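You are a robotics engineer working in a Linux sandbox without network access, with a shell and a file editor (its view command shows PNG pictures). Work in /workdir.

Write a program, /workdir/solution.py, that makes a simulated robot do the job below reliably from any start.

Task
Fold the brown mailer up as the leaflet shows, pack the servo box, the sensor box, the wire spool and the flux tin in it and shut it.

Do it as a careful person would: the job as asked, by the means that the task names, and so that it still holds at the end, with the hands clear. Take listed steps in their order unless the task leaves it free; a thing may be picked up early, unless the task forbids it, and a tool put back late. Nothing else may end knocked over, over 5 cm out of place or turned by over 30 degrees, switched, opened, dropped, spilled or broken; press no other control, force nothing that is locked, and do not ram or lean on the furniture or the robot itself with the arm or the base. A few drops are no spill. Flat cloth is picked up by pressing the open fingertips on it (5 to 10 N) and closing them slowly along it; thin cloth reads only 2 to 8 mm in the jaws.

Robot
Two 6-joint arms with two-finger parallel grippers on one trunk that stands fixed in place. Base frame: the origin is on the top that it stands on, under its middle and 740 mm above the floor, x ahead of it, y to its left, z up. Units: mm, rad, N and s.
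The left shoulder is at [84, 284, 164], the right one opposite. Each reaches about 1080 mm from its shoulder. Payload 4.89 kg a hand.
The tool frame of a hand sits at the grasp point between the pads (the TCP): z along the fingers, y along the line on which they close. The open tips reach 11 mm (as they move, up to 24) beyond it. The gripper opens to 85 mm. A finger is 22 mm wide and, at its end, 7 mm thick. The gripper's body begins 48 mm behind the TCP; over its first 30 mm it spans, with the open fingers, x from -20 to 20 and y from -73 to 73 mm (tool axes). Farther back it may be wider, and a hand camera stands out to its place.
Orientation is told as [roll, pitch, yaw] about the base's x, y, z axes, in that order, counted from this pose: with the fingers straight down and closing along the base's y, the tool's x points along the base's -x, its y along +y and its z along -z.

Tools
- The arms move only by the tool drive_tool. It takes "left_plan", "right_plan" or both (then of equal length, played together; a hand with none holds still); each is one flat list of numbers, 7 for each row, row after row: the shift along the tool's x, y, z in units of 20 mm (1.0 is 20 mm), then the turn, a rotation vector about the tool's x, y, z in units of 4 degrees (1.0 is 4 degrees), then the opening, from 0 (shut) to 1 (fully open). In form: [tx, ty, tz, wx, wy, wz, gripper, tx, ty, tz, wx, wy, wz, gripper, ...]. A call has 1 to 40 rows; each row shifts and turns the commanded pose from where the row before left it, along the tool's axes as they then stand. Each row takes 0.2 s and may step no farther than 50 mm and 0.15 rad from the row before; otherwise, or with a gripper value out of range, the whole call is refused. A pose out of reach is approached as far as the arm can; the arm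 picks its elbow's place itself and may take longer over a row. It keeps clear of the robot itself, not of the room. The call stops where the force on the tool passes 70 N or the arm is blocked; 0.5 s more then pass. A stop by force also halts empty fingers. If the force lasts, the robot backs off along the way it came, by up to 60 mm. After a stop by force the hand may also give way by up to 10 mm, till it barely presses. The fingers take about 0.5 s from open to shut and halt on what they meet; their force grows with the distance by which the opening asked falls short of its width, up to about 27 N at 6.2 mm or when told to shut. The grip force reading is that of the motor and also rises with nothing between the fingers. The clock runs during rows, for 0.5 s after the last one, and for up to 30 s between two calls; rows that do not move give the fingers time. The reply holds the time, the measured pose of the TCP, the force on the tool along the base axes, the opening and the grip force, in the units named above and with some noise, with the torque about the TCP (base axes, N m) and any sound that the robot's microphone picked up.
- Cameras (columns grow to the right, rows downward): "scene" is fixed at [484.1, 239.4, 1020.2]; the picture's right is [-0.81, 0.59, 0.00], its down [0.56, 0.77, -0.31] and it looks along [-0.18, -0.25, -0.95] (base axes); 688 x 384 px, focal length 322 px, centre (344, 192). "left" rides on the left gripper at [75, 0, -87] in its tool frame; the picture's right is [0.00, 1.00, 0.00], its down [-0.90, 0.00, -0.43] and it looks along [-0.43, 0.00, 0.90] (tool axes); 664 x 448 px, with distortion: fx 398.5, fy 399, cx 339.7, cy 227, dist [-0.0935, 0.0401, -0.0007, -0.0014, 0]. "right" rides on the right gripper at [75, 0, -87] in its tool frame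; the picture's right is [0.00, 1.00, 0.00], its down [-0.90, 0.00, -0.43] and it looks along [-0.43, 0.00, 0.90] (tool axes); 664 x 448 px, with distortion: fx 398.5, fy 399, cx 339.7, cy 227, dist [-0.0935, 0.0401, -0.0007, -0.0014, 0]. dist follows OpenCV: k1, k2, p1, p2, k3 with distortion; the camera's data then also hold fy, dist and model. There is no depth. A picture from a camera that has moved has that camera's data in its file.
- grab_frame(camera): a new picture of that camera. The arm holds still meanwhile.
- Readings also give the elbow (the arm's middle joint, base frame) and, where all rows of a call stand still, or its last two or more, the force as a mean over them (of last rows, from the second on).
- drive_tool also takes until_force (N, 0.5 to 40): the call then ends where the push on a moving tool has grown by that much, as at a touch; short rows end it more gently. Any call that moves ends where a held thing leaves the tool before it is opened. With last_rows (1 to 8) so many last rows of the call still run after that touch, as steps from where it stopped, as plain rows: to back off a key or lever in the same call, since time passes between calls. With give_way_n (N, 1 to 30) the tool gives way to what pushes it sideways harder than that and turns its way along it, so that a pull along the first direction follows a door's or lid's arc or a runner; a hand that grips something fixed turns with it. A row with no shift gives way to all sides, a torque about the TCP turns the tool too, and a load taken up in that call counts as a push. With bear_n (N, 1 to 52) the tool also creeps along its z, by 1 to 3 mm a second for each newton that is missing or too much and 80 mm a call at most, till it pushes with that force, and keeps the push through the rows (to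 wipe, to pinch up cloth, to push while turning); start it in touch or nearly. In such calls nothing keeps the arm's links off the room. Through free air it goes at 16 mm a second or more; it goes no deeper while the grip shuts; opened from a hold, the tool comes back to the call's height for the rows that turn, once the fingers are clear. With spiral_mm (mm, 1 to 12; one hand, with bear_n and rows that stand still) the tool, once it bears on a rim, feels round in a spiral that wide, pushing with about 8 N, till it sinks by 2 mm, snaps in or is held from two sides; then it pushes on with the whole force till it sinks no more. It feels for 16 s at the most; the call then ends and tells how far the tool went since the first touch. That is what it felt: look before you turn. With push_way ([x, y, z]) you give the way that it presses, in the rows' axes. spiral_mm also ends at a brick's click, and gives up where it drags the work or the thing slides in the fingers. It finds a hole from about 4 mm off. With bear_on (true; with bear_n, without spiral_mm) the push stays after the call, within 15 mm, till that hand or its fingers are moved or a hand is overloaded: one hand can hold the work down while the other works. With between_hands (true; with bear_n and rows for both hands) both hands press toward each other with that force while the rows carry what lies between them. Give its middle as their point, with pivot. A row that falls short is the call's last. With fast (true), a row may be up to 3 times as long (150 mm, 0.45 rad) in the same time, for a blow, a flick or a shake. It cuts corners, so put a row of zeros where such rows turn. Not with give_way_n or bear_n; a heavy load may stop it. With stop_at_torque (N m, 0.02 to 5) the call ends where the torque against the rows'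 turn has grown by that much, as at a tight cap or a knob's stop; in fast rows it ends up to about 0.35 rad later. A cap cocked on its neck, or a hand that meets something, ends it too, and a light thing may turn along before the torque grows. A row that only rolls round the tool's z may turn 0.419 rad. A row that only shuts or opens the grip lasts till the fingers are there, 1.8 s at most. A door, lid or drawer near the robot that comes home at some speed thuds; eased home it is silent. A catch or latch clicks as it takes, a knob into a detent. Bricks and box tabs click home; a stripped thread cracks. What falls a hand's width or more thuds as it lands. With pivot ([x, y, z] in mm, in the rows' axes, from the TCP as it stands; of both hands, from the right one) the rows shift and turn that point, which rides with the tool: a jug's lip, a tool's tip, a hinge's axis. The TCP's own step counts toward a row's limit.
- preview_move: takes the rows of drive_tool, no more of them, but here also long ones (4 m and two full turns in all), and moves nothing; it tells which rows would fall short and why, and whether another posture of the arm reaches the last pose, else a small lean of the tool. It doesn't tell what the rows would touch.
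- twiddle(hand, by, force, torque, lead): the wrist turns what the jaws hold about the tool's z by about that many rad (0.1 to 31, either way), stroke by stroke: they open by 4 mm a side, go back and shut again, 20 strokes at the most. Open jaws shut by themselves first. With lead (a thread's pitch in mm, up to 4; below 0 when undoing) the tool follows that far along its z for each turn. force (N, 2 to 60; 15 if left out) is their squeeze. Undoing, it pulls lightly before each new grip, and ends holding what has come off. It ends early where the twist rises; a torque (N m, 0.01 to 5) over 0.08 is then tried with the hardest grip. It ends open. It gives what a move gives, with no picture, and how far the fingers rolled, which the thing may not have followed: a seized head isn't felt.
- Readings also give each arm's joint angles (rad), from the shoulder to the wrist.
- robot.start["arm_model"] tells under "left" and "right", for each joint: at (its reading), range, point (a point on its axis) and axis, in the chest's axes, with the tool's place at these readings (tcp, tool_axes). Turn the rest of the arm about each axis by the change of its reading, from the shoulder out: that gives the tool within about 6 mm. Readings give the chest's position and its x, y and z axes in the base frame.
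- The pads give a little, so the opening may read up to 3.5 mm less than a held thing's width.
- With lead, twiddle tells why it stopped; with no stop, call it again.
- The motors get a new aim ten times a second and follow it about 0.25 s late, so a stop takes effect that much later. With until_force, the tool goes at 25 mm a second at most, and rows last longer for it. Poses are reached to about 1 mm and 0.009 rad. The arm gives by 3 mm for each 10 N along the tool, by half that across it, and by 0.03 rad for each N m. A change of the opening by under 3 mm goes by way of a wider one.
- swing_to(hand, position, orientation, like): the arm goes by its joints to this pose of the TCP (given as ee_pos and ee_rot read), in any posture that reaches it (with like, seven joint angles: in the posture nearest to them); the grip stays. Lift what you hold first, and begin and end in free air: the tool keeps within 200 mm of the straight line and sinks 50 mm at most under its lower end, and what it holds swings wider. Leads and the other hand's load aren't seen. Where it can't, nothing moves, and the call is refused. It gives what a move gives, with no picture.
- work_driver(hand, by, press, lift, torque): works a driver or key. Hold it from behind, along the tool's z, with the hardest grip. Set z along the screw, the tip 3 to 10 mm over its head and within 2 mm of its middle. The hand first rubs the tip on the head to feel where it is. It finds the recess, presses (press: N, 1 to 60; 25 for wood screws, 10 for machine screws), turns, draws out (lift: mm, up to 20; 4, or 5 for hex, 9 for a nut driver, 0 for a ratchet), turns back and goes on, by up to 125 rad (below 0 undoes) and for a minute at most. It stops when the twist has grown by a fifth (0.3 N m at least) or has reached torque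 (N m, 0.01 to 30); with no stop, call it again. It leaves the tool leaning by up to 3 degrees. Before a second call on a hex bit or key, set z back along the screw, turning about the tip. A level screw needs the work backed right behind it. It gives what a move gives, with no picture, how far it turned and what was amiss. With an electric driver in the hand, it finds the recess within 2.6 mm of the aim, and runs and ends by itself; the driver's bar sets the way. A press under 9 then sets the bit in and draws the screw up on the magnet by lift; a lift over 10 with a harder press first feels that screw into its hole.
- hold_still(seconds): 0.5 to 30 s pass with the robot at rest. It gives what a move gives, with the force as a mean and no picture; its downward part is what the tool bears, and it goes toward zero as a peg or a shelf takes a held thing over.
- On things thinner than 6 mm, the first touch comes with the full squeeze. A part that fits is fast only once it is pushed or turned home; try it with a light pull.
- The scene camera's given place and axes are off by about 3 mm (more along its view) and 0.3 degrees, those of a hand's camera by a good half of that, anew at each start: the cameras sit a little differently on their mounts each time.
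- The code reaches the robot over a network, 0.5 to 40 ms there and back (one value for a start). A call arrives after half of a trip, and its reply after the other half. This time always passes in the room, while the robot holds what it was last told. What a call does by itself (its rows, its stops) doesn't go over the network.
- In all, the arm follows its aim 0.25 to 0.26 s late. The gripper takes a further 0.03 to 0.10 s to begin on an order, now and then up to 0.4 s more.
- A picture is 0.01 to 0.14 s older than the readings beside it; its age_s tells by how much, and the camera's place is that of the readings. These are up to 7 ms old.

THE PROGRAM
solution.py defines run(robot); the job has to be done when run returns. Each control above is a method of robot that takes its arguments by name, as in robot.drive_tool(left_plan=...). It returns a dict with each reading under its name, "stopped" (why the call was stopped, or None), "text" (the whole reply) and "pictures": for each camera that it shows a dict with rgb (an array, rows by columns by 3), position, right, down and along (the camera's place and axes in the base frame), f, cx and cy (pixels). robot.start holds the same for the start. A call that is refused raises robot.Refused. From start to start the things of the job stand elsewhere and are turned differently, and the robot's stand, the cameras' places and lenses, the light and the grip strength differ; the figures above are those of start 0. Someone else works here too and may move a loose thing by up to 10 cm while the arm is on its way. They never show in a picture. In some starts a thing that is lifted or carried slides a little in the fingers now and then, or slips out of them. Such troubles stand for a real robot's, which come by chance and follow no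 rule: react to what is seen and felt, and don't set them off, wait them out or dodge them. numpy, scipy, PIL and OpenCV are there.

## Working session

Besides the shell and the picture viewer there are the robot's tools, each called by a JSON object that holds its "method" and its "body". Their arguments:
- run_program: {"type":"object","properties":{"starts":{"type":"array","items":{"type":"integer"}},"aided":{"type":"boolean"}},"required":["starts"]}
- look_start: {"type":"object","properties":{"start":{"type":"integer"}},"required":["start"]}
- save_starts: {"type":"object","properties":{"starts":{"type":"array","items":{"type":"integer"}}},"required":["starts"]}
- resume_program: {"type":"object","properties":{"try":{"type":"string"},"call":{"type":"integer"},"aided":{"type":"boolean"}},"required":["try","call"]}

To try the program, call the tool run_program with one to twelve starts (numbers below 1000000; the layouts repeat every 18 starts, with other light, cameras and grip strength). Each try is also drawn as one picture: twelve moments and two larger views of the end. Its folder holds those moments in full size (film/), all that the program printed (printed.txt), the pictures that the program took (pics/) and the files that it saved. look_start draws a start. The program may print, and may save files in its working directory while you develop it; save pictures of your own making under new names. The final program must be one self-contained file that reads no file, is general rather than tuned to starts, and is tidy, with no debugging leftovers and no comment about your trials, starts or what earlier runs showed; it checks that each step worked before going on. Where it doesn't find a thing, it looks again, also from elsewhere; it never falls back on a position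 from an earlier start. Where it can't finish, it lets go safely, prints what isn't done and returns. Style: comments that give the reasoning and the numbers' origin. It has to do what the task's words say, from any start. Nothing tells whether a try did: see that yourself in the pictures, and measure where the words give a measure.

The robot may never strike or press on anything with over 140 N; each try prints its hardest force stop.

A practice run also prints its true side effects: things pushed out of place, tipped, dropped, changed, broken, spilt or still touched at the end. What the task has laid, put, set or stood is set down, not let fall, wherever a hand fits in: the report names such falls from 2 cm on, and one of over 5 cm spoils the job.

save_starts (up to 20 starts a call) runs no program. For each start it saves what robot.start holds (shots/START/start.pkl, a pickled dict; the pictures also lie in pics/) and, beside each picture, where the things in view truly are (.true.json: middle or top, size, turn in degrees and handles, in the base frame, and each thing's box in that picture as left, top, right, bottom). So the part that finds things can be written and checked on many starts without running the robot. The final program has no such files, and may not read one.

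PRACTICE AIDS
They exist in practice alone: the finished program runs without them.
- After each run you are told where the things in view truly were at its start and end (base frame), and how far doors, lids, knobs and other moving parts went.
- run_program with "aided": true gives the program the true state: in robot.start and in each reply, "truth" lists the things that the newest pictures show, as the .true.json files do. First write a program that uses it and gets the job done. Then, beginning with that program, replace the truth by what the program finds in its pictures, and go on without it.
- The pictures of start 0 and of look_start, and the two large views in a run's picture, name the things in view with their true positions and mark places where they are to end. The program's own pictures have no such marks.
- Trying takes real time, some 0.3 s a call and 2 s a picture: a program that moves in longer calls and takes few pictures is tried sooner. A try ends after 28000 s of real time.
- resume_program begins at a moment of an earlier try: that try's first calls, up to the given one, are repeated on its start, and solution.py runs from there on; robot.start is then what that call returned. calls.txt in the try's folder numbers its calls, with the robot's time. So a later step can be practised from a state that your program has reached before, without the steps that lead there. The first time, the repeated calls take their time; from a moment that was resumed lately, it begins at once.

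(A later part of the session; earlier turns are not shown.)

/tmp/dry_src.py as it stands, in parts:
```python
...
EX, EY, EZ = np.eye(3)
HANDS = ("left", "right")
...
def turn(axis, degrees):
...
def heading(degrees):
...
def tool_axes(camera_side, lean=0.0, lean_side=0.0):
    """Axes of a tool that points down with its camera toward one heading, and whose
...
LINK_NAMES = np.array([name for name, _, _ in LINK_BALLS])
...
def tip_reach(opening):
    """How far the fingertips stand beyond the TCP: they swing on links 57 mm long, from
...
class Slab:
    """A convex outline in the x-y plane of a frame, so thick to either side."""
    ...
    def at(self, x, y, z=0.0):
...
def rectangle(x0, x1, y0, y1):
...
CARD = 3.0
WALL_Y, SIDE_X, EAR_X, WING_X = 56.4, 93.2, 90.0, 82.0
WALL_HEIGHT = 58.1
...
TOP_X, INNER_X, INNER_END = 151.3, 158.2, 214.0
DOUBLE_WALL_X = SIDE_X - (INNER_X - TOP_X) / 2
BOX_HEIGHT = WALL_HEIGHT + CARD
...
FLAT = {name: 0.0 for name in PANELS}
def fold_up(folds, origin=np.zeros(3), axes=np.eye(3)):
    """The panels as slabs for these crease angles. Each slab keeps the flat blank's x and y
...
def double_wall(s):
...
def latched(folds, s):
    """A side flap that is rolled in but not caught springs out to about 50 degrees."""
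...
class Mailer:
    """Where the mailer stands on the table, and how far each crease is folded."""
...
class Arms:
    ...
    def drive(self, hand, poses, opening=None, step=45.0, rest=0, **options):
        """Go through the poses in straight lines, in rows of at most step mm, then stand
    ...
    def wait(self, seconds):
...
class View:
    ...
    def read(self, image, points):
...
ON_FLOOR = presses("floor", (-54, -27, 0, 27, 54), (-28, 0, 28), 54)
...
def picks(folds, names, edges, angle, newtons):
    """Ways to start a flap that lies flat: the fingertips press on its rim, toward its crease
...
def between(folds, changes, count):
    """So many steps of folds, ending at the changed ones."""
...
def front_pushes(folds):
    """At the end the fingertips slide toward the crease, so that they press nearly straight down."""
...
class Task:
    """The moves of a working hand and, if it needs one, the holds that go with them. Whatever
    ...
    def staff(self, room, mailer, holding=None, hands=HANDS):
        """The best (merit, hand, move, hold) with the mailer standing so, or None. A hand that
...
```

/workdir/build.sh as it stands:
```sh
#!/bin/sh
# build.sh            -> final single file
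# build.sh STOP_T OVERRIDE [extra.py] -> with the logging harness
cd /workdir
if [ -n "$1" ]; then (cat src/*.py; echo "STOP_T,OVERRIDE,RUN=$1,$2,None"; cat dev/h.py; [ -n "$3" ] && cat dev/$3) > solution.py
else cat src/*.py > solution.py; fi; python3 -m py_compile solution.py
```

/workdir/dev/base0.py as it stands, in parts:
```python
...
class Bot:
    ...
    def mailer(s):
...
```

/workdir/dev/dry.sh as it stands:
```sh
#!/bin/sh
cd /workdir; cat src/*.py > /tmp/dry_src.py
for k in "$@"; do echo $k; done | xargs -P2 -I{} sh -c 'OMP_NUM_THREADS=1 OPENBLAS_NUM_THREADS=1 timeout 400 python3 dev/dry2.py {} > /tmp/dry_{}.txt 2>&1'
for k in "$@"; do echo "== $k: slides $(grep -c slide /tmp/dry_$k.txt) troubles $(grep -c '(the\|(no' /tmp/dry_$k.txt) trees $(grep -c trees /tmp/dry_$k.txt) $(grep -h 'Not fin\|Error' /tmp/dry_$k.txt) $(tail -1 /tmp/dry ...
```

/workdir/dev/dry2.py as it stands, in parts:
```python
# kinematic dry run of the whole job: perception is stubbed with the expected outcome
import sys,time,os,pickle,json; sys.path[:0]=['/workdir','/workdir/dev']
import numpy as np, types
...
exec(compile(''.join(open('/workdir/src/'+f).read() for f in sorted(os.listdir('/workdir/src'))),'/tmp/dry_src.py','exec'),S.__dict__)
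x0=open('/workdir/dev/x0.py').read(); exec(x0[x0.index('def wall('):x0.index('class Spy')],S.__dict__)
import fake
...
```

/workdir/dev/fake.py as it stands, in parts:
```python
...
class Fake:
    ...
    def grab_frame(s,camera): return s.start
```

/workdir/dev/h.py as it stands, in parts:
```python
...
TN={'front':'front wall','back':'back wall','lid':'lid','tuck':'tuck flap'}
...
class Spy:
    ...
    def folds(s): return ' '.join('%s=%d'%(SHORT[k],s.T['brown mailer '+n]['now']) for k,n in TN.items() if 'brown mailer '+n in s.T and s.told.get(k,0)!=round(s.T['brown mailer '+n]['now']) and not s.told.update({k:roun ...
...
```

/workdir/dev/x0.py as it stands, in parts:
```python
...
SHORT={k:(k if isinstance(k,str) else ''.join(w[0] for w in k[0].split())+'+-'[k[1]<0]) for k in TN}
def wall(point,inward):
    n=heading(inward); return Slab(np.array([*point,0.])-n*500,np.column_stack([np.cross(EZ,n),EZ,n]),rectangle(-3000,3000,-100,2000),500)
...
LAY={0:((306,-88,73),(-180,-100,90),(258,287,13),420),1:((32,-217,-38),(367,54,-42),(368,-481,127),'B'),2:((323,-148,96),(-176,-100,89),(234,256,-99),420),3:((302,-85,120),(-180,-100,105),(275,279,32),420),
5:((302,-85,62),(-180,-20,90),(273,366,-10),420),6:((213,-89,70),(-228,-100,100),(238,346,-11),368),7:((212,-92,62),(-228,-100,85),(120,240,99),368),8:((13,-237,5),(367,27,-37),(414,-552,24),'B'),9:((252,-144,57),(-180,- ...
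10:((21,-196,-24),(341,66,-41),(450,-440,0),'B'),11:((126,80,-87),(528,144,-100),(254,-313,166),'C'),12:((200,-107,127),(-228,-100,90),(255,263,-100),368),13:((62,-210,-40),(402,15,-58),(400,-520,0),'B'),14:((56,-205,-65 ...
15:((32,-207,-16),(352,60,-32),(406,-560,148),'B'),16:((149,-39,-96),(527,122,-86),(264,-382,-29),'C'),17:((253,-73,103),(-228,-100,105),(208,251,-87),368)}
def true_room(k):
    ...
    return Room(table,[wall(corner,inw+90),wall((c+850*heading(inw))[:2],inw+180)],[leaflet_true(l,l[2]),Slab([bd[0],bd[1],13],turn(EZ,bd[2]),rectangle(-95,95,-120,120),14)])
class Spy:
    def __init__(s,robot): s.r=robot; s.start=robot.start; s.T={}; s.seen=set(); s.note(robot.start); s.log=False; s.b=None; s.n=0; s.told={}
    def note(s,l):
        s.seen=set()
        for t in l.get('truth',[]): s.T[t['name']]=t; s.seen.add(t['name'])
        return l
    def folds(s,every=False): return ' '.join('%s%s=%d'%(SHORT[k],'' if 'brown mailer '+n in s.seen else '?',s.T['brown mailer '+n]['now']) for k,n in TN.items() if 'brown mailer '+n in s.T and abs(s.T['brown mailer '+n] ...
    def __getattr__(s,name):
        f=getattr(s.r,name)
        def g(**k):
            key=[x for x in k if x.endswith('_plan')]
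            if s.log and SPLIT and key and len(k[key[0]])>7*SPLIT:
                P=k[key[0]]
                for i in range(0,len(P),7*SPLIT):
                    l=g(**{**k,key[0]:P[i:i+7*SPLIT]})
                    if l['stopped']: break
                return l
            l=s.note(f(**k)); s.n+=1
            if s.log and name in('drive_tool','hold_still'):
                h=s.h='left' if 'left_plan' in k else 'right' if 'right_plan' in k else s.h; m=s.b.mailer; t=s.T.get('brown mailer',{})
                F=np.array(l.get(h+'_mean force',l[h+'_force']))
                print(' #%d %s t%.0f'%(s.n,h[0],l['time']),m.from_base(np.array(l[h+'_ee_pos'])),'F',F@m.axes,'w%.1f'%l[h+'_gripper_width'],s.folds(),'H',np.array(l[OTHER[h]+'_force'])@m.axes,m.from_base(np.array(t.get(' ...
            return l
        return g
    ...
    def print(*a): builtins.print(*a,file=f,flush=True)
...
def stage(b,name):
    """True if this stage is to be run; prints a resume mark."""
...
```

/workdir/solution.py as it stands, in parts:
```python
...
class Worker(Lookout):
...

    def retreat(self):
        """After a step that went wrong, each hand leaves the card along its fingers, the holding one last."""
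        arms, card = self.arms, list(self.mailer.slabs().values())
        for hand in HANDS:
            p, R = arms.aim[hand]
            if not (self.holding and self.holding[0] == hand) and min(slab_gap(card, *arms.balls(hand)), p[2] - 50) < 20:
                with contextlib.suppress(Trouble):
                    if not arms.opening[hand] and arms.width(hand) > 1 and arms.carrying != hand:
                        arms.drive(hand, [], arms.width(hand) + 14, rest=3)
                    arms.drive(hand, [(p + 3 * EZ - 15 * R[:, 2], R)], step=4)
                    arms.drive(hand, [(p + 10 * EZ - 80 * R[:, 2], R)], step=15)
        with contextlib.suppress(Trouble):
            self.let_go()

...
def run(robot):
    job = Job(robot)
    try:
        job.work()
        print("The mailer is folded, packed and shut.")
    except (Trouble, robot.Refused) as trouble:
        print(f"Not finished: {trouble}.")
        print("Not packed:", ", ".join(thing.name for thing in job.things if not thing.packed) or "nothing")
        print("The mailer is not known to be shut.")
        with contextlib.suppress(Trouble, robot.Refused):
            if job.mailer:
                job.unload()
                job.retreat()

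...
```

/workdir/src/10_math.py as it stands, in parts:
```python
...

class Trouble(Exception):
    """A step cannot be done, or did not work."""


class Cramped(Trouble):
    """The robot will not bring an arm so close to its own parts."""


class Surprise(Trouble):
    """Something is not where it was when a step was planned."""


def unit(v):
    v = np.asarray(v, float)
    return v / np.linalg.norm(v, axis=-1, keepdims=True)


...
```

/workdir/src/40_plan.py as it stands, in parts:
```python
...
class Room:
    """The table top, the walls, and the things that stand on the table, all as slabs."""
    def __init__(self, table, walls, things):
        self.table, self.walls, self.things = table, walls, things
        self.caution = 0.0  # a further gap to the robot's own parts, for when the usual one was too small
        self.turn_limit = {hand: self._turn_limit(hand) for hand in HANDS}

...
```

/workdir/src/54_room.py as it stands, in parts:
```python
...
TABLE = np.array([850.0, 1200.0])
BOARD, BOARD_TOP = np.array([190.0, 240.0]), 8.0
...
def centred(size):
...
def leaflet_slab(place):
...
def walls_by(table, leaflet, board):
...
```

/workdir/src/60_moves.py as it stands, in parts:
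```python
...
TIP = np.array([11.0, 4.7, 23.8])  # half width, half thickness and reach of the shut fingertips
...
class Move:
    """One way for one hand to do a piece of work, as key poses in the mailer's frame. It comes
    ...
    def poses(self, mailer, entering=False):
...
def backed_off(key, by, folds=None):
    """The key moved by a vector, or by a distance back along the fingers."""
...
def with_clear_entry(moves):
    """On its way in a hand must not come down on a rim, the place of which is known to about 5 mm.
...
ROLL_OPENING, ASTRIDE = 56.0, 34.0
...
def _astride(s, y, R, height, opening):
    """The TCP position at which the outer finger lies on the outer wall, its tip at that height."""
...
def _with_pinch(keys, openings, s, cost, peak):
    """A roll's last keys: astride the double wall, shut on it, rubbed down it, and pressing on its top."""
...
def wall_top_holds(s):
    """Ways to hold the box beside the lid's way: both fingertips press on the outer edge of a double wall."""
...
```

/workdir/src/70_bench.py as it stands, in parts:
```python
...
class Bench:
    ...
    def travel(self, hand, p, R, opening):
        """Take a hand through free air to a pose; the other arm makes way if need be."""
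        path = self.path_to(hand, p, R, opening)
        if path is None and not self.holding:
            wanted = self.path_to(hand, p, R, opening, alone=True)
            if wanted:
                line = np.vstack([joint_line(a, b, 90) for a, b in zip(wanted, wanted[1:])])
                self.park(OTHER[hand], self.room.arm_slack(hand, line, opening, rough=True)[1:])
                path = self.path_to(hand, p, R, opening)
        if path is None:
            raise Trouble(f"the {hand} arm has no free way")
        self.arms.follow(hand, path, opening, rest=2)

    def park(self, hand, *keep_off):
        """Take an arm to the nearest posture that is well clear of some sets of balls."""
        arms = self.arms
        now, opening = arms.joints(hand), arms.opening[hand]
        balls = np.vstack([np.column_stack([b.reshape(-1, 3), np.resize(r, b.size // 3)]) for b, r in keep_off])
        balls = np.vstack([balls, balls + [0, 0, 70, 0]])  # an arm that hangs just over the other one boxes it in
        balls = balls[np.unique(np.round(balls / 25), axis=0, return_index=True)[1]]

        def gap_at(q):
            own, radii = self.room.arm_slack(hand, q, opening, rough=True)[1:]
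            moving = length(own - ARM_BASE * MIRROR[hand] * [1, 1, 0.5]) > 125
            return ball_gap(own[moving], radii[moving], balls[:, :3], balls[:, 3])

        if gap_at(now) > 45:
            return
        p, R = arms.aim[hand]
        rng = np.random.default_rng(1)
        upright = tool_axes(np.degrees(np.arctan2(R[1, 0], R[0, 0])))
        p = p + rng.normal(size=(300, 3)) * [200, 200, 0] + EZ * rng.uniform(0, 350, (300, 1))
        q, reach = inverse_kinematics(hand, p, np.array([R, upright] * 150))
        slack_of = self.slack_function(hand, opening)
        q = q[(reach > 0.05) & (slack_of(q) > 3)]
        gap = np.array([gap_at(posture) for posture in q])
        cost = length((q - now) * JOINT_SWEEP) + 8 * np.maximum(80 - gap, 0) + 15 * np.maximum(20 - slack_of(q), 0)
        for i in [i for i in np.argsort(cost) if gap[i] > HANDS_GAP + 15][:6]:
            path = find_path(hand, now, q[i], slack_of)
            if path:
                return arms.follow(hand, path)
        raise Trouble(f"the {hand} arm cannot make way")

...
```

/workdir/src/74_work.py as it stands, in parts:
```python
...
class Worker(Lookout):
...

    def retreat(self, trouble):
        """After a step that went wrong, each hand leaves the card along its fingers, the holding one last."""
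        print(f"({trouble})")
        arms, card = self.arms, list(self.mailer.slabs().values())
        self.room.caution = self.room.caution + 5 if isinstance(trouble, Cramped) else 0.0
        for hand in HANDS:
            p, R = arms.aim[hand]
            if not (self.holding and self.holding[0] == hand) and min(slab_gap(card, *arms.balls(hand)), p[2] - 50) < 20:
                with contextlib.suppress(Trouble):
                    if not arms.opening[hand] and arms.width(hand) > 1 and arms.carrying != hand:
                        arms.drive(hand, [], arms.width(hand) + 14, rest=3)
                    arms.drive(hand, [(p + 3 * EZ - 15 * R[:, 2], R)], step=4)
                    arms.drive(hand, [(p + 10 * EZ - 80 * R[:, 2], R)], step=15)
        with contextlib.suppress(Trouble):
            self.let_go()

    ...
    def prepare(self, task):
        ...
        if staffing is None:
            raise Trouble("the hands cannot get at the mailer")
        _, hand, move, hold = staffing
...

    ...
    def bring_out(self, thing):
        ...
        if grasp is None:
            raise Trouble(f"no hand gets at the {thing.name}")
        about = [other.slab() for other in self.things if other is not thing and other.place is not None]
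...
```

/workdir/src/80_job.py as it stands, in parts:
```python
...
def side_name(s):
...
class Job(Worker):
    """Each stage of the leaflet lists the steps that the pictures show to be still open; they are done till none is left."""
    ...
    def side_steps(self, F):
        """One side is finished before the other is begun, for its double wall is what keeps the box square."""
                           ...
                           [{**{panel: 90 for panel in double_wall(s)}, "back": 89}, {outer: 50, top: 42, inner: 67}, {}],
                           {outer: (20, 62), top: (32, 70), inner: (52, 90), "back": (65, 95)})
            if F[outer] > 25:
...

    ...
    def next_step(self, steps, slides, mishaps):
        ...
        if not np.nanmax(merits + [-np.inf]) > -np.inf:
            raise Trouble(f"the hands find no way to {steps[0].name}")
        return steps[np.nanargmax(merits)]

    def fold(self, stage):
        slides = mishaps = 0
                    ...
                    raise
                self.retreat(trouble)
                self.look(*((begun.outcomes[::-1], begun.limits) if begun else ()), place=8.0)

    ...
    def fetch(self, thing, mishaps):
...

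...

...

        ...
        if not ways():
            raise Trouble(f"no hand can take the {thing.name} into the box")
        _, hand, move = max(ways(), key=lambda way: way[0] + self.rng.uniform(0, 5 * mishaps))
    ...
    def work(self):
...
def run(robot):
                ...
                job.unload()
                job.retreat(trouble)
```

```bash
cd /workdir; sleep 60; cat /tmp/dry_all.txt; pgrep -af dry2 | head; grep -n "^ #33[0-9]\|^ #34[0-9]" runs/045_start37/rows.txt | cut -c1-140 | head -14; grep -n "" runs/045_start37/calls.txt | sed -n 330,337p | cut -c1-100
```

```text
== 1: slides 11 troubles 0 trees 5  END t=1028 cpu=90 pics=88
== 8: slides 7 troubles 0 trees 3  END t=984 cpu=61 pics=84
== 10: slides 7 troubles 0 trees 2  END t=980 cpu=70 pics=82
== 14: slides 9 troubles 0 trees 3  END t=944 cpu=100 pics=82
== 15: slides 0 troubles 6 trees 0 Not finished: the hands find no way to fold the front wall. END t=126 cpu=42 pics=21
== 31: slides 7 troubles 0 trees 2  END t=941 cpu=74 pics=82
385: #330 r t752 [-92.2 -31.9 119.1] F [ 1.2  1.4 -1.1] w24.3  H [-0.8  0.5  0.1] [0.8 3.8] 3   
386: #331 r t754 [-112.7   20.   320.6] F [-0.5 -0.1  0.7] w24.3  H [ 1.8  0.5 -0.1] [0.8 3.8] 3   
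388: #333 l t764 [ 33.1 -10.6 348. ] F [-0.  -0.2  0.1] w0.0  H [-0.1  0.7  0.4] [-0.8  2.4] 0   
391: #335 l t766 [ 83.2 -37.3 468.9] F [0.3 0.8 0.6] w0.0  H [-0.5  0.6  0.7] [-0.3  1.4] -0   
392: #336 r t772 [-90.7  49.8 138.5] F [-0.3  0.1  0.1] w24.3  H [ 0.2 -0.6 -0.3] [-0.3  1.4] -0   
394: #338 r t774 [-90.6  47.8  54.8] F [ 0.9  0.9 -0.3] w24.3  H [ 0.6 -0.4 -0.3] [-0.7  2. ] -0   
395: #339 r t776 [-90.5  48.8  39. ] F [-0.2  0.1 -0.3] w24.3  H [-0.3  0.4  0.4] [-0.7  2. ] -0   
396: #340 r t777 [-90.5  48.7  38.9] F [-0.2  0.1 -0. ] w2.8 be-=90 H [ 0.3 -0.5  0.6] [-0.7  2. ] 1   
397: #341 r t779 [-90.8  39.7  36.3] F [0.4 0.5 3.6] w2.8 back=90 be-=89 H [-0.2  0.4  0.2] [0.2 1.8] 2   
398: #342 r t780 [-90.7  39.7  36.3] F [-0.5 -0.4  5.5] w2.8  H [ 0.3 -0.9 -0.8] [0.2 1.8] 2   
399: #343 r t781 [-90.6  39.7  36.3] F [-1.5 -0.6  8.2] w2.8  H [0.5 0.2 0.9] [0.2 1.8] 2   
400: #344 l t788 [165.3 -17.  128.4] F [-0.  -0.1  0.2] w80.4 t+=40 H [-1.7 -0.2  7.3] [1.2 1.5] 2   
404: #346 l t791 [130.9  -5.8  67.8] F [-0.6 -0.3  0.1] w80.4  H [-0.4 -1.2  9.4] [2.  0.5] 1   
405: #347 l t794 [68.3 -6.1 82.3] F [ 0.9  0.2 -0.4] w80.4 fe+=89 be+=89 o+=87 be-=89 H [-0.4 -0.6  8. ] [ 0.7 -0.2] -0   
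330:330 751.6 s drive_tool
331:331 754.3 s drive_tool
332:332 754.3 s grab_frame
333:333 763.8 s drive_tool
334:334 763.8 s grab_frame
335:335 766.3 s drive_tool
336:336 772.3 s drive_tool
337:337 772.3 s grab_frame
```

```bash
cd /workdir; cat /tmp/dry_15.txt | cut -c1-150; cat src/65_places.py; grep "slide\|\] [a-z(]" runs/045_start33/log.txt | head -24 | cut -c1-120
```

```text
   t=60 cpu=5 -5.8/-0.0 right start the front wall
(the hands find no way to fold the front wall)
(the hands find no way to fold the front wall)
(the hands find no way to fold the front wall)
(the hands find no way to fold the front wall)
(the hands find no way to fold the front wall)
Not finished: the hands find no way to fold the front wall.
Not packed: servo box, sensor box, wire spool, flux tin
The mailer is not known to be shut.
(the hands find no way to fold the front wall)
END t=126 cpu=42 pics=21
# ---------------------------------------------------------------------------- choosing a place
GRID = np.array([28.0, 28.0, 15.0])  # steps in x, y and yaw
SWEEP = np.array([1.0, 1.0, 2.0])  # mm that count for one of each


def roominess(room, place):
    """A merit for keeping the mailer away from the table's edges, and from the mast and the arms' feet, where little can be done with it."""
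    feet = np.hypot(place[0] - ARM_BASE[0], abs(place[1]) + ARM_BASE[1])
    return np.minimum([feet - 310, length(place[:2]) - 250, 2 * (room.on_table(place * [1, 1, 0]) - 150)], 0).sum() / 35


class Places:
    """The places on a grid round the present one to which the mailer can be slid over the table."""

    def __init__(self, room, mailer, grips, holding=None):
        # Fingertips that only press on the card can shift it a little way, and cannot turn it.
        turns, grid = (range(24), GRID) if grips[0].clamps else ([0], GRID / 2)
        cells = np.array(list(itertools.product(range(-19, 20), range(-19, 20), turns)))
        places = mailer.place + cells * grid
        rims = rim_points(mailer.folds)
        # From a tight spot the mailer may be taken anywhere that is no tighter.
        least = min(0, room.card_slack(mailer.origin + rims @ mailer.axes.T))
        free = room.on_table(places * [1, 1, 0]) >= min(75, room.on_table(mailer.origin))
        for some in (rims[::12], rims):
            chunks = np.array_split(places[free], free.sum() * len(some) // 20000 + 1)
            free[free] = np.concatenate([room.card_slack(placed(chunk, some)[0]) for chunk in chunks]) >= least - 0.01
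        cells, self.places = cells[free], places[free]
        index = np.full((41, 41, 24), -1)
        index[tuple(cells.T)] = np.arange(len(cells))
        self.start = index[0, 0, 0]
        steps = np.array([step for step in itertools.product((-1, 0, 1), repeat=3) if step > (0, 0, 0)])
        neighbours = index[tuple(((cells[:, None] + steps) % index.shape).T)].T
        first, step = np.nonzero(neighbours >= 0)
        second, legs = neighbours[first, step], length(steps * grid * SWEEP)[step]
        self.costs, self.ways = np.full(len(cells), np.inf), {}
        for hand, grip in itertools.product(HANDS, grips):
            if self._slack(room, hand, grip, mailer.place[None], slice(None), False)[0].min() < 0:
                continue
            slack, q = self._slack(room, hand, grip, self.places, [1], True)
            slack = slack.min(1)
            slack[self.start] = max(slack[self.start], 1)
            good = (np.minimum(slack[first], slack[second]) > 0) & (np.abs(q[first, 0] - q[second, 0]).max(1) < 1)
            weights = legs * (1 - comfort(np.maximum(slack[second], 1)))
            graph = csr_matrix((weights[good], (first[good], second[good])), (len(cells),) * 2)
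            costs, before = dijkstra(graph, False, self.start, return_predecessors=True)
            costs += 100 * grip.cost + (0 if holding == (hand, grip) else 250)
            self.ways.update({i: (hand, grip, before) for i in np.flatnonzero(costs < self.costs)})
            self.costs = np.minimum(self.costs, costs)

    @staticmethod
    def _slack(room, hand, grip, places, keys, rough):
        p, axes = placed(places, grip.p[keys])
        return room.pose_slack(hand, p, axes[:, None] @ grip.R[keys], grip.opening, rough)[:2]

    def best(self, merit_at, good_enough, tries=150):
        """The (merit, hand, grip, chain of places) that leads to a place of high merit, or None.
        Places are sampled, near ones first, and later more and more around the best so far."""
        rng, best, untried = np.random.default_rng(0), None, np.isfinite(self.costs)
        for attempt in range(4 * tries):
            if not untried.any() or (best and (best[0] > good_enough or attempt > tries)):
                break
            weights = untried / (self.costs + 100) ** 2
            if best and attempt % 2:
                offsets = self.places - self.places[best[1]]
                offsets[:, 2] = wrap(offsets[:, 2])
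                weights = untried / (length(offsets * SWEEP) + 20) ** 6
            i = rng.choice(len(weights), p=weights / weights.sum())
            untried[i] = False
            merit = merit_at(self.places[i]) - self.costs[i] / 500
            if np.isfinite(merit) and (best is None or merit > best[0]):
                best = merit, i
        if best is None:
            return None
        hand, grip, before = self.ways[best[1]]
        chain = [best[1]]
        while chain[-1] != self.start:
            chain.append(before[chain[-1]])
        return best[0], hand, grip, self.places[chain[::-1]]


[0 t0]     room True table [230. -90.] 45 leaflet [406.1  78.6] -38 [(array([352.,  60.]), -32.0)] board [ 410. -560.] 1
[7 t14]     room True table [230. -90.] 45 leaflet [357.5  60. ] -34 [(array([352.,  60.]), -32.0)] board [ 410. -565.] 
[11 t37]       judge [11] left match 1.00 stray 0.00 sig [1.6 0.9 0.4] [] 0.0s
[13 t42]       judge [13] left match 0.99 stray 0.00 sig [1.1 0.8 0.3] [] 0.0s
[15 t49]       judge [15] left match 1.00 stray 0.00 sig [1.4 0.8 0.3] [] 0.1s
[18 t59]       judge [18] right match 0.99 stray 0.00 sig [1.  0.8 0.3] [] 0.0s
[20 t66]       judge [20] right match 1.00 stray 0.00 sig [1.4 0.8 0.3] [] 0.1s
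[22 t70]       judge [22] right match 0.98 stray 0.00 sig [1.2 0.7 0.3] [] 0.1s
[22 t70]     things 0 right sens [ 3.5 -1.5 -0.4 -0.5] wire [ 3.9 -1.8  0.   0. ] flux [ 3.9 -0.7  0.  -0.5]
[22 t70]     things 2 right serv [ 2.8 -4.   2.2  0. ] sens [ 3.6 -3.1 -0.4 -0.5] wire [ 3.4 -3.8  0.   0. ] flux [ 3.1 
[26 t83]     glance m0.95 s0.06 moved [ 0.6  0.2 -0.1] err [1.3 0.6 0.3]  
[34 t96]     glance m1.00 s0.01 moved [-0.4 -0.4 -0. ] err [1.  0.1 0.2]  
[34 t96]   prepared right [ -64.7 -105.9   68.7] [ 40.7   0.  -91.4] hold (array([-22.5,   2.6,  25.2]), array([-22.4, -
[34 t96] start the front wall
[45 t120]       judge [45] right match 1.00 stray 0.00 sig [1.5 1.4 0.4] [3.5] 0.0s
[45 t120]     look err [-0.3  0.6  0.4] front=24(-2) 
[50 t127]     glance m0.95 s0.01 moved [-0.  -0.5 -0.1] err [0.8 0.4 0.3]  
[57 t140]     glance m1.00 s0.00 moved [-0.5 -0.5 -0.2] err [0.2 0.7 0.1]  
[57 t140]   prepared right [ -58.2 -121.6   34. ] [ 34.2   0.  -94. ] hold (array([29.6, 32.5, 25.2]), array([-12.9, -22
[57 t140] fold the front wall
[64 t165]       judge [64] right match 0.99 stray 0.00 sig [1.3 1.  0.4] [1.6, 3.1, 3.3] 0.2s
[64 t165]     look err [ 0.5 -0.4 -0.3] front=86(+0) fe+=-11(+0) fe-=-12(+0) 
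[64 t165]   slide left clamp [  31.3 -207.5  -16.3] [ 339.3 -347.5   43.7] 15
[71 t176]     glance m1.00 s0.00 moved [-0.1 -0.3 -0. ] err [ 0.2  0.3 -0.3]  
```

```bash
cd /workdir; cat > /tmp/c.py <<'E'
import sys,types,os; sys.path[:0]=['/workdir','/workdir/dev']
exec(open('/workdir/dev/rp.py').read())
x0=open('/workdir/dev/x0.py').read(); exec(x0[x0.index('def wall('):x0.index('class Spy')])
F={**FLAT,'front':22}; t1=Task(front_pushes(F),ON_FLOOR); t0=Task(picks(FLAT, ["front"], [(x, -WALL_Y - WALL_HEIGHT) for x in (-55, -32, 32, 55)],50, 15), ON_FLOOR)
for k in (15,1,8,10,14,13,11,16):
  room=true_room(k); m=Mailer(*LAY[k][0],F); out=[]
  for SELF_GAP,POLE_DEPTH,w,c in ((28,7,12,0),(25,7,12,0),(28,0,12,0),(28,7,0,0),(25,0,0,0),(28,7,12,-4),(28,7,12,-8)):
    LINK_MARGINS=w*(LINK_NAMES=='wrist1'); room.caution=c
    out.append('%.0f/%.0f'%tuple((t.staff(room,m) or [-99])[0]-t.ideal for t in (t0,t1)))
  print(k,m.place,*out)
E
python3 /tmp/c.py
```

```text
15 [  32. -207.  -16.] -6/-98 -6/-8 -6/-98 -6/-98 -6/-8 -6/-7 -6/-7
1 [  32. -217.  -38.] -99/-98 -99/-98 -99/-98 -99/-98 -99/-98 -99/-98 -99/-98
8 [  13. -237.    5.] -99/-98 -99/-98 -99/-98 -99/-98 -99/-98 -99/-98 -99/-98
10 [  21. -196.  -24.] -5/-4 -5/-4 -5/-4 -5/-4 -5/-4 -5/-4 -5/-4
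14 [  56. -205.  -65.] -99/-98 -99/-98 -99/-98 -99/-98 -99/-98 -99/-98 -99/-98
13 [  62. -210.  -40.] -99/-98 -99/-98 -99/-98 -99/-98 -99/-98 -99/-98 -99/-98
11 [126.  80. -87.] -99/-98 -99/-98 -99/-98 -99/-98 -99/-98 -99/-98 -99/-98
16 [149. -39. -96.] -12/-98 -12/-98 -12/-98 -12/-98 -12/-98 -11/-98 -9/-98
```

```bash
cd /workdir; cat > /tmp/e.py <<'E'
from dev.sub import *
between('src/10_math.py','class Trouble(','class Surprise(','''class Trouble(Exception):
    """A step cannot be done, or did not work."""
    caution = 0.0  # by how much the gaps to the robot's own parts are to grow for the next try


class Cramped(Trouble):
    """The robot will not bring an arm so close to its own parts."""
    caution = 5.0


class NoWay(Trouble):
    """No way was found that keeps all the due gaps."""
    caution = -4.0


''')
sub('src/74_work.py','''    def retreat(self, trouble):''','''    def retreat(self):''')
sub('src/74_work.py','''        print(f"({trouble})")
''','')
sub('src/74_work.py','''        self.room.caution = self.room.caution + 5 if isinstance(trouble, Cramped) else 0.0
''','')
sub('src/80_job.py','job.retreat(trouble)','job.retreat()')
s=open('src/80_job.py').read().replace('self.retreat(trouble)','self.recover(trouble)'); open('src/80_job.py','w').write(s)
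sub('src/80_job.py','''    def fold(self, stage):''','''    def recover(self, trouble):
        print(f"({trouble})")
        self.room.caution = max(self.room.caution + trouble.caution, -12.0)
        self.retreat()

    def fold(self, stage):''')
sub('src/80_job.py','raise Trouble(f"the hands find no way','raise NoWay(f"the hands find no way')
sub('src/80_job.py','raise Trouble(f"no hand can take','raise NoWay(f"no hand can take')
sub('src/74_work.py','raise Trouble("the hands cannot get','raise NoWay("the hands cannot get')
sub('src/74_work.py','raise Trouble(f"no hand gets at','raise NoWay(f"no hand gets at')
sub('src/70_bench.py','raise Trouble(f"the {hand} arm has no free','raise NoWay(f"the {hand} arm has no free')
sub('src/70_bench.py','raise Trouble(f"the {hand} arm cannot make','raise NoWay(f"the {hand} arm cannot make')
sub('src/40_plan.py','''# a further gap to the robot's own parts, for when the usual one was too small''','''# added to the gaps to the robot's own parts, which the robot itself watches too''')
E
PYTHONPATH=. python3 /tmp/e.py; dev/dry.sh 15 16 11 0; cat /tmp/dry_15.txt | head -20 | cut -c1-120
```

```text
== 15: slides 9 troubles 1 trees 1  END t=983 cpu=69 pics=82
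== 16: slides 10 troubles 1 trees 2  END t=1080 cpu=88 pics=96
== 11: slides 6 troubles 0 trees 2  END t=970 cpu=68 pics=87
== 0: slides 4 troubles 0 trees 2  END t=886 cpu=53 pics=80
   t=60 cpu=4 -5.8/-0.0 right start the front wall
(the hands find no way to fold the front wall)
   t=106 cpu=10 -6.5/-1.1 right fold the front wall
   slide left clamp [  32. -207.  -16.] [ 340. -347.   44.] 21
   t=163 cpu=13 -1.4/-1.4 left start the tuck flap
   slide left clamp [ 340. -347.   44.] [-192.   45.  164.] 24
   t=216 cpu=18 -1.4/-0.0 right raise the back wall
   slide left clamp [-192.   45.  164.] [-248.   45.  179.] 3
   t=265 cpu=23 -1.7/-0.4 right fold the back wall
   t=310 cpu=24 -5.2/-1.5 right fold the right back ear
   slide left clamp [-248.   45.  179.] [-276.   17.  209.] 3
   t=351 cpu=29 -0.5/-1.8 right fold the right front ear
   slide left clamp [-276.   17. -151.] [-192.  101.   89.] 9
   t=399 cpu=33 -2.1/-1.5 right fold the left back ear
   t=433 cpu=34 -5.5/-1.8 right fold the left front ear
   t=460 cpu=35 1.0/-0.5 right raise the left side
   slide left clamp [-192.  101.   89.] [-220.  -11.   89.] 5
   t=495 cpu=42 -6.3/-4.3 right roll the left side in
   t=553 cpu=43 -3.7/0.0 left raise the right side
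   t=583 cpu=44 -8.2/-3.4 left roll the right side in
```

```bash
cd /workdir; cat > /tmp/e.py <<'E'
from dev.sub import *
between('src/60_moves.py','def _with_pinch(','def wall_top_holds(','''def _with_pinch(keys, openings, s, cost, peak):
    """A roll's last keys: astride the double wall, shut on it, rubbed down it, and pressing on its top."""
    (p, R, folds), astride = keys[-1], min(openings[-1], ASTRIDE)
    y, home = p[1] + TIP[2] * R[1, 2], {**folds, ("top", s): 90, ("inner", s): 90}
    pinch = _astride(s, y, R, 12, 11), R, home
    top = np.array([s * (DOUBLE_WALL_X - 3), y, BOX_HEIGHT + 3 + TIP[0] * abs(R[2, 0])]) - TIP[2] * R[:, 2], R, home
    tail = [(_astride(s, y, R, 12, astride), R, folds), pinch, backed_off(pinch, -7.5 * EZ), backed_off(top, 10), top, backed_off(top, 30)]
    return Move(keys + tail, openings + [astride, 11, ASTRIDE, ASTRIDE, 0, 0], double_wall(s), cost, peak=peak)


def side_rerolls(folds, s):
    """A side flap that has sprung out again lies over the ears like a hook. The outer finger of the leaning hand stands
    the wall up while the inner one passes over the hook. That one then takes it down right beside its apex: pushed
    farther out, it would bend at its last crease alone, and the tabs would stay above their slots."""
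    outer, wide, narrow, moves = ("outer", s), 80.0, 13.0, []
    stages = [folds] + between(folds, {outer: 90}, 4)
    tops = [fold_up(f)[outer].at(s * TOP_X, 0) for f in stages]
    # Stages, where the outer fingertip is (out and up), the hand's lean as a share of the first one, and its opening.
    course = [(f, abs(top[0]), top[2] - 9, 1, wide) for f, top in zip(stages, tops)]
    course += [(stages[-1], SIDE_X, height, 1, opening) for height, opening in ((51, 66), (52, 52), (53, 40), (54, 29), (55, 20))]
    course += [({**stages[-1], ("top", s): top, ("inner", s): 70}, SIDE_X, height, share, narrow)
               for top, height, share in ((60, 55, 1), (80, 52, 0.5), (92, 48, 0))]
    for y, sideways, camera, lean in itertools.product((0, -10), (0, 10, 20, -10), (90, -90), (30, 22)):
        keys = []
        for f, wall, height, share, opening in course:
            R = turn(EX, sideways) @ tool_axes(camera, share * lean, 90 - 90 * s)
            finger = R[:, 1] * np.sign(s * R[0, 1]) * opening / 2
            tip = np.array([s * (wall + CARD / 2 + 1), y, height + TIP[0] * abs(R[2, 0])])
            keys.append((tip - finger - tip_reach(opening) * R[:, 2], R, f))
        near = backed_off(keys[0], 12 * s * EX)
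        moves.append(_with_pinch([backed_off(near, 70), near] + keys, [wide, wide] + [stage[-1] for stage in course], s,
                                 abs(sideways) / 12 + abs(y) / 12, len(keys) + 1))
    return with_clear_entry(moves)


''')
between('src/74_work.py','''        arms.drive(hand, poses[2:move.peak + 1], step=7)''','''        arms.drive(hand, [rubbed]''','''        for opening, keys in itertools.groupby(range(2, move.peak + 1), lambda k: move.openings[k]):
            arms.drive(hand, [poses[k] for k in keys], opening, step=7, rest=1)
        arms.wait(3)
        (first, R), (last, _), rubbed, above, top, away = poses[-6:]
        astride = move.openings[-6]
        arms.drive(hand, [(first, R)], astride, step=5, rest=2)
        # The hand follows the closing fingers, so that the outer one stays on its wall.
        for asked in [*np.arange(astride - 7, 0, -7), 0, 0]:
            width = max(asked, arms.width(hand) - 7, 10)
            arms.drive(hand, [(last + (first - last) * (width - 11) / (astride - 11), R)], asked, rest=2)
''')
E
cp src/74_work.py /tmp/74_old.py; PYTHONPATH=. python3 /tmp/e.py; grep -n "def roll" -A22 src/74_work.py; grep -n "def roll" -A16 /tmp/74_old.py; grep mounts runs/045_start37/log.txt runs/045_start33/log.txt; sed -n '/def wall(/,/class Spy/p' dev/x0.py | cut -c1-200; grep -n "roll the\|look err" runs/045_start33/log.txt | sed -n '/roll/,$p' | head -4 | cut -c1-150; sed -n 304,312p runs/045_start33/calls.txt
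```

```text
206:    def roll(self, hand, move):
207-        """Roll a side flap in, squeeze it against the outer wall till its tabs drop into their slots, and press it home.
208-        Returns whether they were heard to click."""
209-        arms, poses = self.arms, move.poses(self.mailer)
210-        clicks = arms.clicks
211-        arms.guarded(hand, poses[1:2], ENTRY_FORCE, step=25)
212-        for opening, keys in itertools.groupby(range(2, move.peak + 1), lambda k: move.openings[k]):
213-            arms.drive(hand, [poses[k] for k in keys], opening, step=7, rest=1)
214-        arms.wait(3)
215-        (first, R), (last, _), rubbed, above, top, away = poses[-6:]
216-        astride = move.openings[-6]
217-        arms.drive(hand, [(first, R)], astride, step=5, rest=2)
218-        # The hand follows the closing fingers, so that the outer one stays on its wall.
219-        for asked in [*np.arange(astride - 7, 0, -7), 0, 0]:
220-            width = max(asked, arms.width(hand) - 7, 10)
221-            arms.drive(hand, [(last + (first - last) * (width - 11) / (astride - 11), R)], asked, rest=2)
222-        arms.drive(hand, [rubbed], step=2, rest=2)
223-        if arms.clicks == clicks:
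224-            arms.shift(hand, -4 * EZ, step=2, rest=2)
225-        # Easing off slowly gives the tabs time to drop.
226-        for asked in (7, 10.2, ASTRIDE):
227-            arms.drive(hand, [], asked, rest=3)
228-        arms.drive(hand, [above], step=20)
206:    def roll(self, hand, move):
207-        """Roll a side flap in, squeeze it against the outer wall till its tabs drop into their slots, and press it home.
208-        Returns whether they were heard to click."""
209-        arms, poses = self.arms, move.poses(self.mailer)
210-        clicks = arms.clicks
211-        arms.guarded(hand, poses[1:2], ENTRY_FORCE, step=25)
212-        arms.drive(hand, poses[2:move.peak + 1], step=7)
213-        arms.wait(3)
214-        for k in range(move.peak + 1, len(poses) - 5):
215-            arms.drive(hand, [poses[k]], move.openings[k], step=5, rest=2)
216-        (first, R), (last, _), rubbed, above, top, away = poses[-6:]
217-        # The hand follows the closing fingers, so that the outer one stays on its wall.
218-        for asked in (27, 20, 13, 6, 0, 0):
219-            width = max(asked, arms.width(hand) - 7, 10)
220-            arms.drive(hand, [(last + (first - last) * (width - 11) / (ASTRIDE - 11), R)], asked, rest=2)
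221-        arms.drive(hand, [rubbed], step=2, rest=2)
222-        if arms.clicks == clicks:
runs/045_start37/log.txt:[21 t61]     mounts [-0.5 -0.1  0.5 -0.7 -0.8 -0.5] [-0.1  0.4  1.8 -0.4  0.   0.3]
runs/045_start33/log.txt:[22 t70]     mounts [-0.3  0.   0.1 -0.4 -0.  -0. ] [ 0.6 -1.4 -1.4  1.5  0.1  0.4]
def wall(point,inward):
    n=heading(inward); return Slab(np.array([*point,0.])-n*500,np.column_stack([np.cross(EZ,n),EZ,n]),rectangle(-3000,3000,-100,2000),500)
def leaflet_true(c,yaw):
    M=turn(EZ,yaw); up=unit(M@[0,170,265.]); x=M[:,0]
    return Slab(np.array([c[0],c[1],0])+M@[0,-96,0],np.column_stack([x,up,np.cross(x,up)]),rectangle(-212,212,0,318),5)
LAY={0:((306,-88,73),(-180,-100,90),(258,287,13),420),1:((32,-217,-38),(367,54,-42),(368,-481,127),'B'),2:((323,-148,96),(-176,-100,89),(234,256,-99),420),3:((302,-85,120),(-180,-100,105),(275,279,32)
5:((302,-85,62),(-180,-20,90),(273,366,-10),420),6:((213,-89,70),(-228,-100,100),(238,346,-11),368),7:((212,-92,62),(-228,-100,85),(120,240,99),368),8:((13,-237,5),(367,27,-37),(414,-552,24),'B'),9:((
10:((21,-196,-24),(341,66,-41),(450,-440,0),'B'),11:((126,80,-87),(528,144,-100),(254,-313,166),'C'),12:((200,-107,127),(-228,-100,90),(255,263,-100),368),13:((62,-210,-40),(402,15,-58),(400,-520,0),'
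15:((32,-207,-16),(352,60,-32),(406,-560,148),'B'),16:((149,-39,-96),(527,122,-86),(264,-382,-29),'C'),17:((253,-73,103),(-228,-100,105),(208,251,-87),368)}
def true_room(k):
    m,l,bd,fam=LAY[k]; corner,inw={'B':((365,-810),45),'C':((-70,-590),0)}.get(fam) or ((fam,530),180)
    c=np.array([*corner,0.]); table=Slab(c,turn(EZ,inw),rectangle(0,850,0,1200),0)
    return Room(table,[wall(corner,inw+90),wall((c+850*heading(inw))[:2],inw+180)],[leaflet_true(l,l[2]),Slab([bd[0],bd[1],13],turn(EZ,bd[2]),rectangle(-95,95,-120,120),14)])
class Spy:
104:[279 t689] roll the left side in
106:[305 t742]     look err [-2.1 -0.7  0.4] back=81(+1) fe+=87(+4) o-=41(+0) t-=48(+0) i-=55(+0) 
110:[315 t755] roll the left side in
112:[346 t805]     look err [-0.2 -0.8  0.1] back=81(+0) fe+=87(+4) o-=38(+0) t-=56(+0) i-=54(+0) 
304 741.7 s drive_tool
305 741.7 s grab_frame
306 744.6 s drive_tool
307 744.6 s grab_frame
308 746.2 s drive_tool
309 748.0 s drive_tool
310 749.5 s drive_tool
311 750.8 s drive_tool
312 752.1 s drive_tool
```

```bash
cd /workdir; python3 - <<'E'
from dev.sub import *
sub('src/60_moves.py','for height, opening in ((51, 66), (52, 52), (53, 40), (54, 29), (55, 20))]','for height, opening in np.linspace((51, wide), (55, narrow), 10)[1:-1]]')
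sub('src/80_job.py','inner: (52, 90)','inner: (46, 90)')
E
cat > dev/x21.py <<'E'
def wall(point,inward):
    n=heading(inward); return Slab(np.array([*point,0.])-n*500,np.column_stack([np.cross(EZ,n),EZ,n]),rectangle(-3000,3000,-100,2000),500)
def RUN(robot):
    job=Job(robot); robot.grab_frame(camera='scene'); robot.grab_frame(camera='left'); robot.grab_frame(camera='right'); T=robot.T; t=T['brown mailer']
    job.mailer=Mailer(t['centre'][0],t['centre'][1],t['yaw'],{**FLAT,**{k:T['brown mailer '+n]['now'] for k,n in TN.items() if 'brown mailer '+n in T}})
    s=1 if job.mailer.folds['outer',1]>20 else -1
    l,bd,mo=(((367,54,-42),(368,-481,127),([-0.5,-0.1,0.5,-0.7,-0.8,-0.5],[-0.1,0.4,1.8,-0.4,0,0.3])) if s>0 else ((352,60,-32),(406,-560,148),([-0.3,0,0.1,-0.4,0,0],[0.6,-1.4,-1.4,1.5,0.1,0.4])))
    for h,m in zip(HANDS,mo): job.mounts[h]=np.array(m)/[1,1,1,10,10,10]
    job.leaflet=leaflet_slab(np.array(l,float)); job.board=Slab([*bd[:2],4],turn(EZ,bd[2]),centred(BOARD),4)
    tb=Slab([230,-90,0],turn(EZ,45),centred(TABLE),0.); job.room=Room(tb,walls_by(tb,np.array(l,float),np.array(bd,float)),[job.leaflet,Slab([*bd[:2],13],job.board.axes,centred(BOARD),14)])
    print(job.mailer.place,job.mailer.folds); job.tries['roll the %s side in'%side_name(s)]=1
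    job.fold(lambda F:[] if latched(F,s) else job.side_steps(F))
E
./build.sh 1000 0 x21.py; grep "room True" runs/045_start37/log.txt | tail -1 | cut -c1-140; sed -n '/^def leaflet_slab/,/^$/p' src/54_room.py
```

```text
[7 t17]     room True table [220. -90.] 45 leaflet [368.6  51.1] -41 [(array([367.,  54.]), -42.0)] board [ 365. -475.] 128 [(array([ 368., 
def leaflet_slab(place):
    axes = turn(EZ, place[2])
    up = axes @ unit(LEAFLET_SLOPE)
    return Slab(place * [1, 1, 0] - LEAFLET_FOOT * axes[:, 1], np.column_stack([axes[:, 0], up, np.cross(axes[:, 0], up)]),
                rectangle(-LEAFLET_WIDTH / 2, LEAFLET_WIDTH / 2, 0, length(LEAFLET_SLOPE)), 5.0)
```

{"method": "resume_program", "body": {"try": "045_start37", "call": 335, "aided": true}}

```text
start 37: the program ran to its end; ended at 810 s after 13 calls; force stops 0; side effects: none; picture: runs/047_start37/film.png
truly, at the start (base frame, mm): brown mailer middle [32.0, -217.0, 2.0], turned -38.0 degrees; servo box middle [443.0, -481.0, 17.0], turned 131.0 degrees; brown mailer inside top [34.0, -214.0, 3.0], turned -38.0 degrees; sensor box middle [297.0, -478.0, 17.0], turned 121.0 degrees; wire spool middle [389.0, -409.0, 17.0], turned 127.0 degrees; flux tin middle [351.0, -550.0, 17.0], turned 147.0 degrees; mailer leaflet middle [367.0, 54.0, 133.0], turned -42.0 degrees; brown mailer right lid wing middle [218.0, -147.0, 2.0], turned to 0.0 degrees (shut 90.0, open 0.0); brown mailer tuck flap middle [186.0, -21.0, 2.0], turned to -0.0 degrees (shut 90.0, open 0.0); brown mailer lid middle [136.0, -84.0, 2.0], turned to -0.0 degrees (shut 90.0, open 0.0); brown mailer right back ear middle [174.0, -222.0, 2.0], turned to 0.0 degrees (shut 90.0, open 0.0); packing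 board middle [368.0, -481.0, 4.0], turned 127.0 degrees
truly, at the end (base frame, mm): brown mailer middle [-280.0, 7.0, 2.0], turned 106.0 degrees; servo box middle [443.0, -481.0, 17.0], turned 131.0 degrees; brown mailer inside top [-284.0, 5.0, 3.0], turned 106.0 degrees; flux tin middle [351.0, -550.0, 17.0], turned 147.0 degrees; brown mailer tuck flap middle [-407.0, -30.0, 175.0], turned to 23.9 degrees (shut 90.0, open 0.0); brown mailer left lid wing middle [-345.0, -120.0, 105.0], turned to 0.3 degrees (shut 90.0, open 0.0); brown mailer lid middle [-374.0, -20.0, 105.0], turned to -23.1 degrees (shut 90.0, open 0.0); brown mailer left back ear middle [-290.0, -93.0, 33.0], turned to 83.9 degrees (shut 90.0, open 0.0); brown mailer left front ear middle [-224.0, -74.0, 30.0], turned to 83.3 degrees (shut 90.0, open 0.0); brown mailer back wall middle [-340.0, -11.0, 30.0], turned to 79.8 degrees (shut 90.0, open 0.0); brown mailer left outer wall middle [-246.0, -111.0, 2.0], turned to 0.8 degrees (shut 90.0, open 0.0); brown mailer left wall top middle [-237.0, -142.0, 2.0], turned to 0.5 degrees (shut 90.0, open 0.0); brown mailer front wall middle [-226.0, 22.0, 30.0], turned to 89.1 degrees (shut 90.0, open 0.0); brown mailer left inner wall middle [-228.0, -173.0, 3.0], turned to 0.1 degrees (shut 90.0, open 0.0); brown mailer right lid wing middle [-403.0, 79.0, 105.0], turned to 0.4 degrees (shut 90.0, open 0.0); brown mailer right back ear middle [-341.0, 84.0, 33.0], turned to 87.4 degrees (shut 90.0, open 0.0)
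truly, parts that move: brown mailer right lid wing turns from 90 (shut) to 0 (open) degrees: 0 at the start, 0 to 0.6 on the way, 0.4 at the end; brown mailer tuck flap turns from 90 (shut) to 0 (open) degrees: -0 at the start, -0 to 60.9 on the way, 23.9 at the end; brown mailer lid turns from 90 (shut) to 0 (open) degrees: -0 at the start, -47.8 to 13.4 on the way, -23.1 at the end; brown mailer right back ear turns from 90 (shut) to 0 (open) degrees: 0 at the start, -13.4 to 149.5 on the way, 87.4 at the end; brown mailer left lid wing turns from 90 (shut) to 0 (open) degrees: 0 at the start, 0 to 0.4 on the way, 0.3 at the end; brown mailer back wall turns from 90 (shut) to 0 (open) degrees: -0 at the start, -0 to 141.3 on the way, 79.8 at the end; brown mailer right outer wall turns from 90 (shut) to 0 (open) degrees: -0 at the start, -0 to 0.2 on the way, 0.1 at the end; brown mailer left back ear turns from 90 (shut) to 0 (open) degrees: 0 at the start, -13.4 to 148 on the way, 83.9 at the end
```

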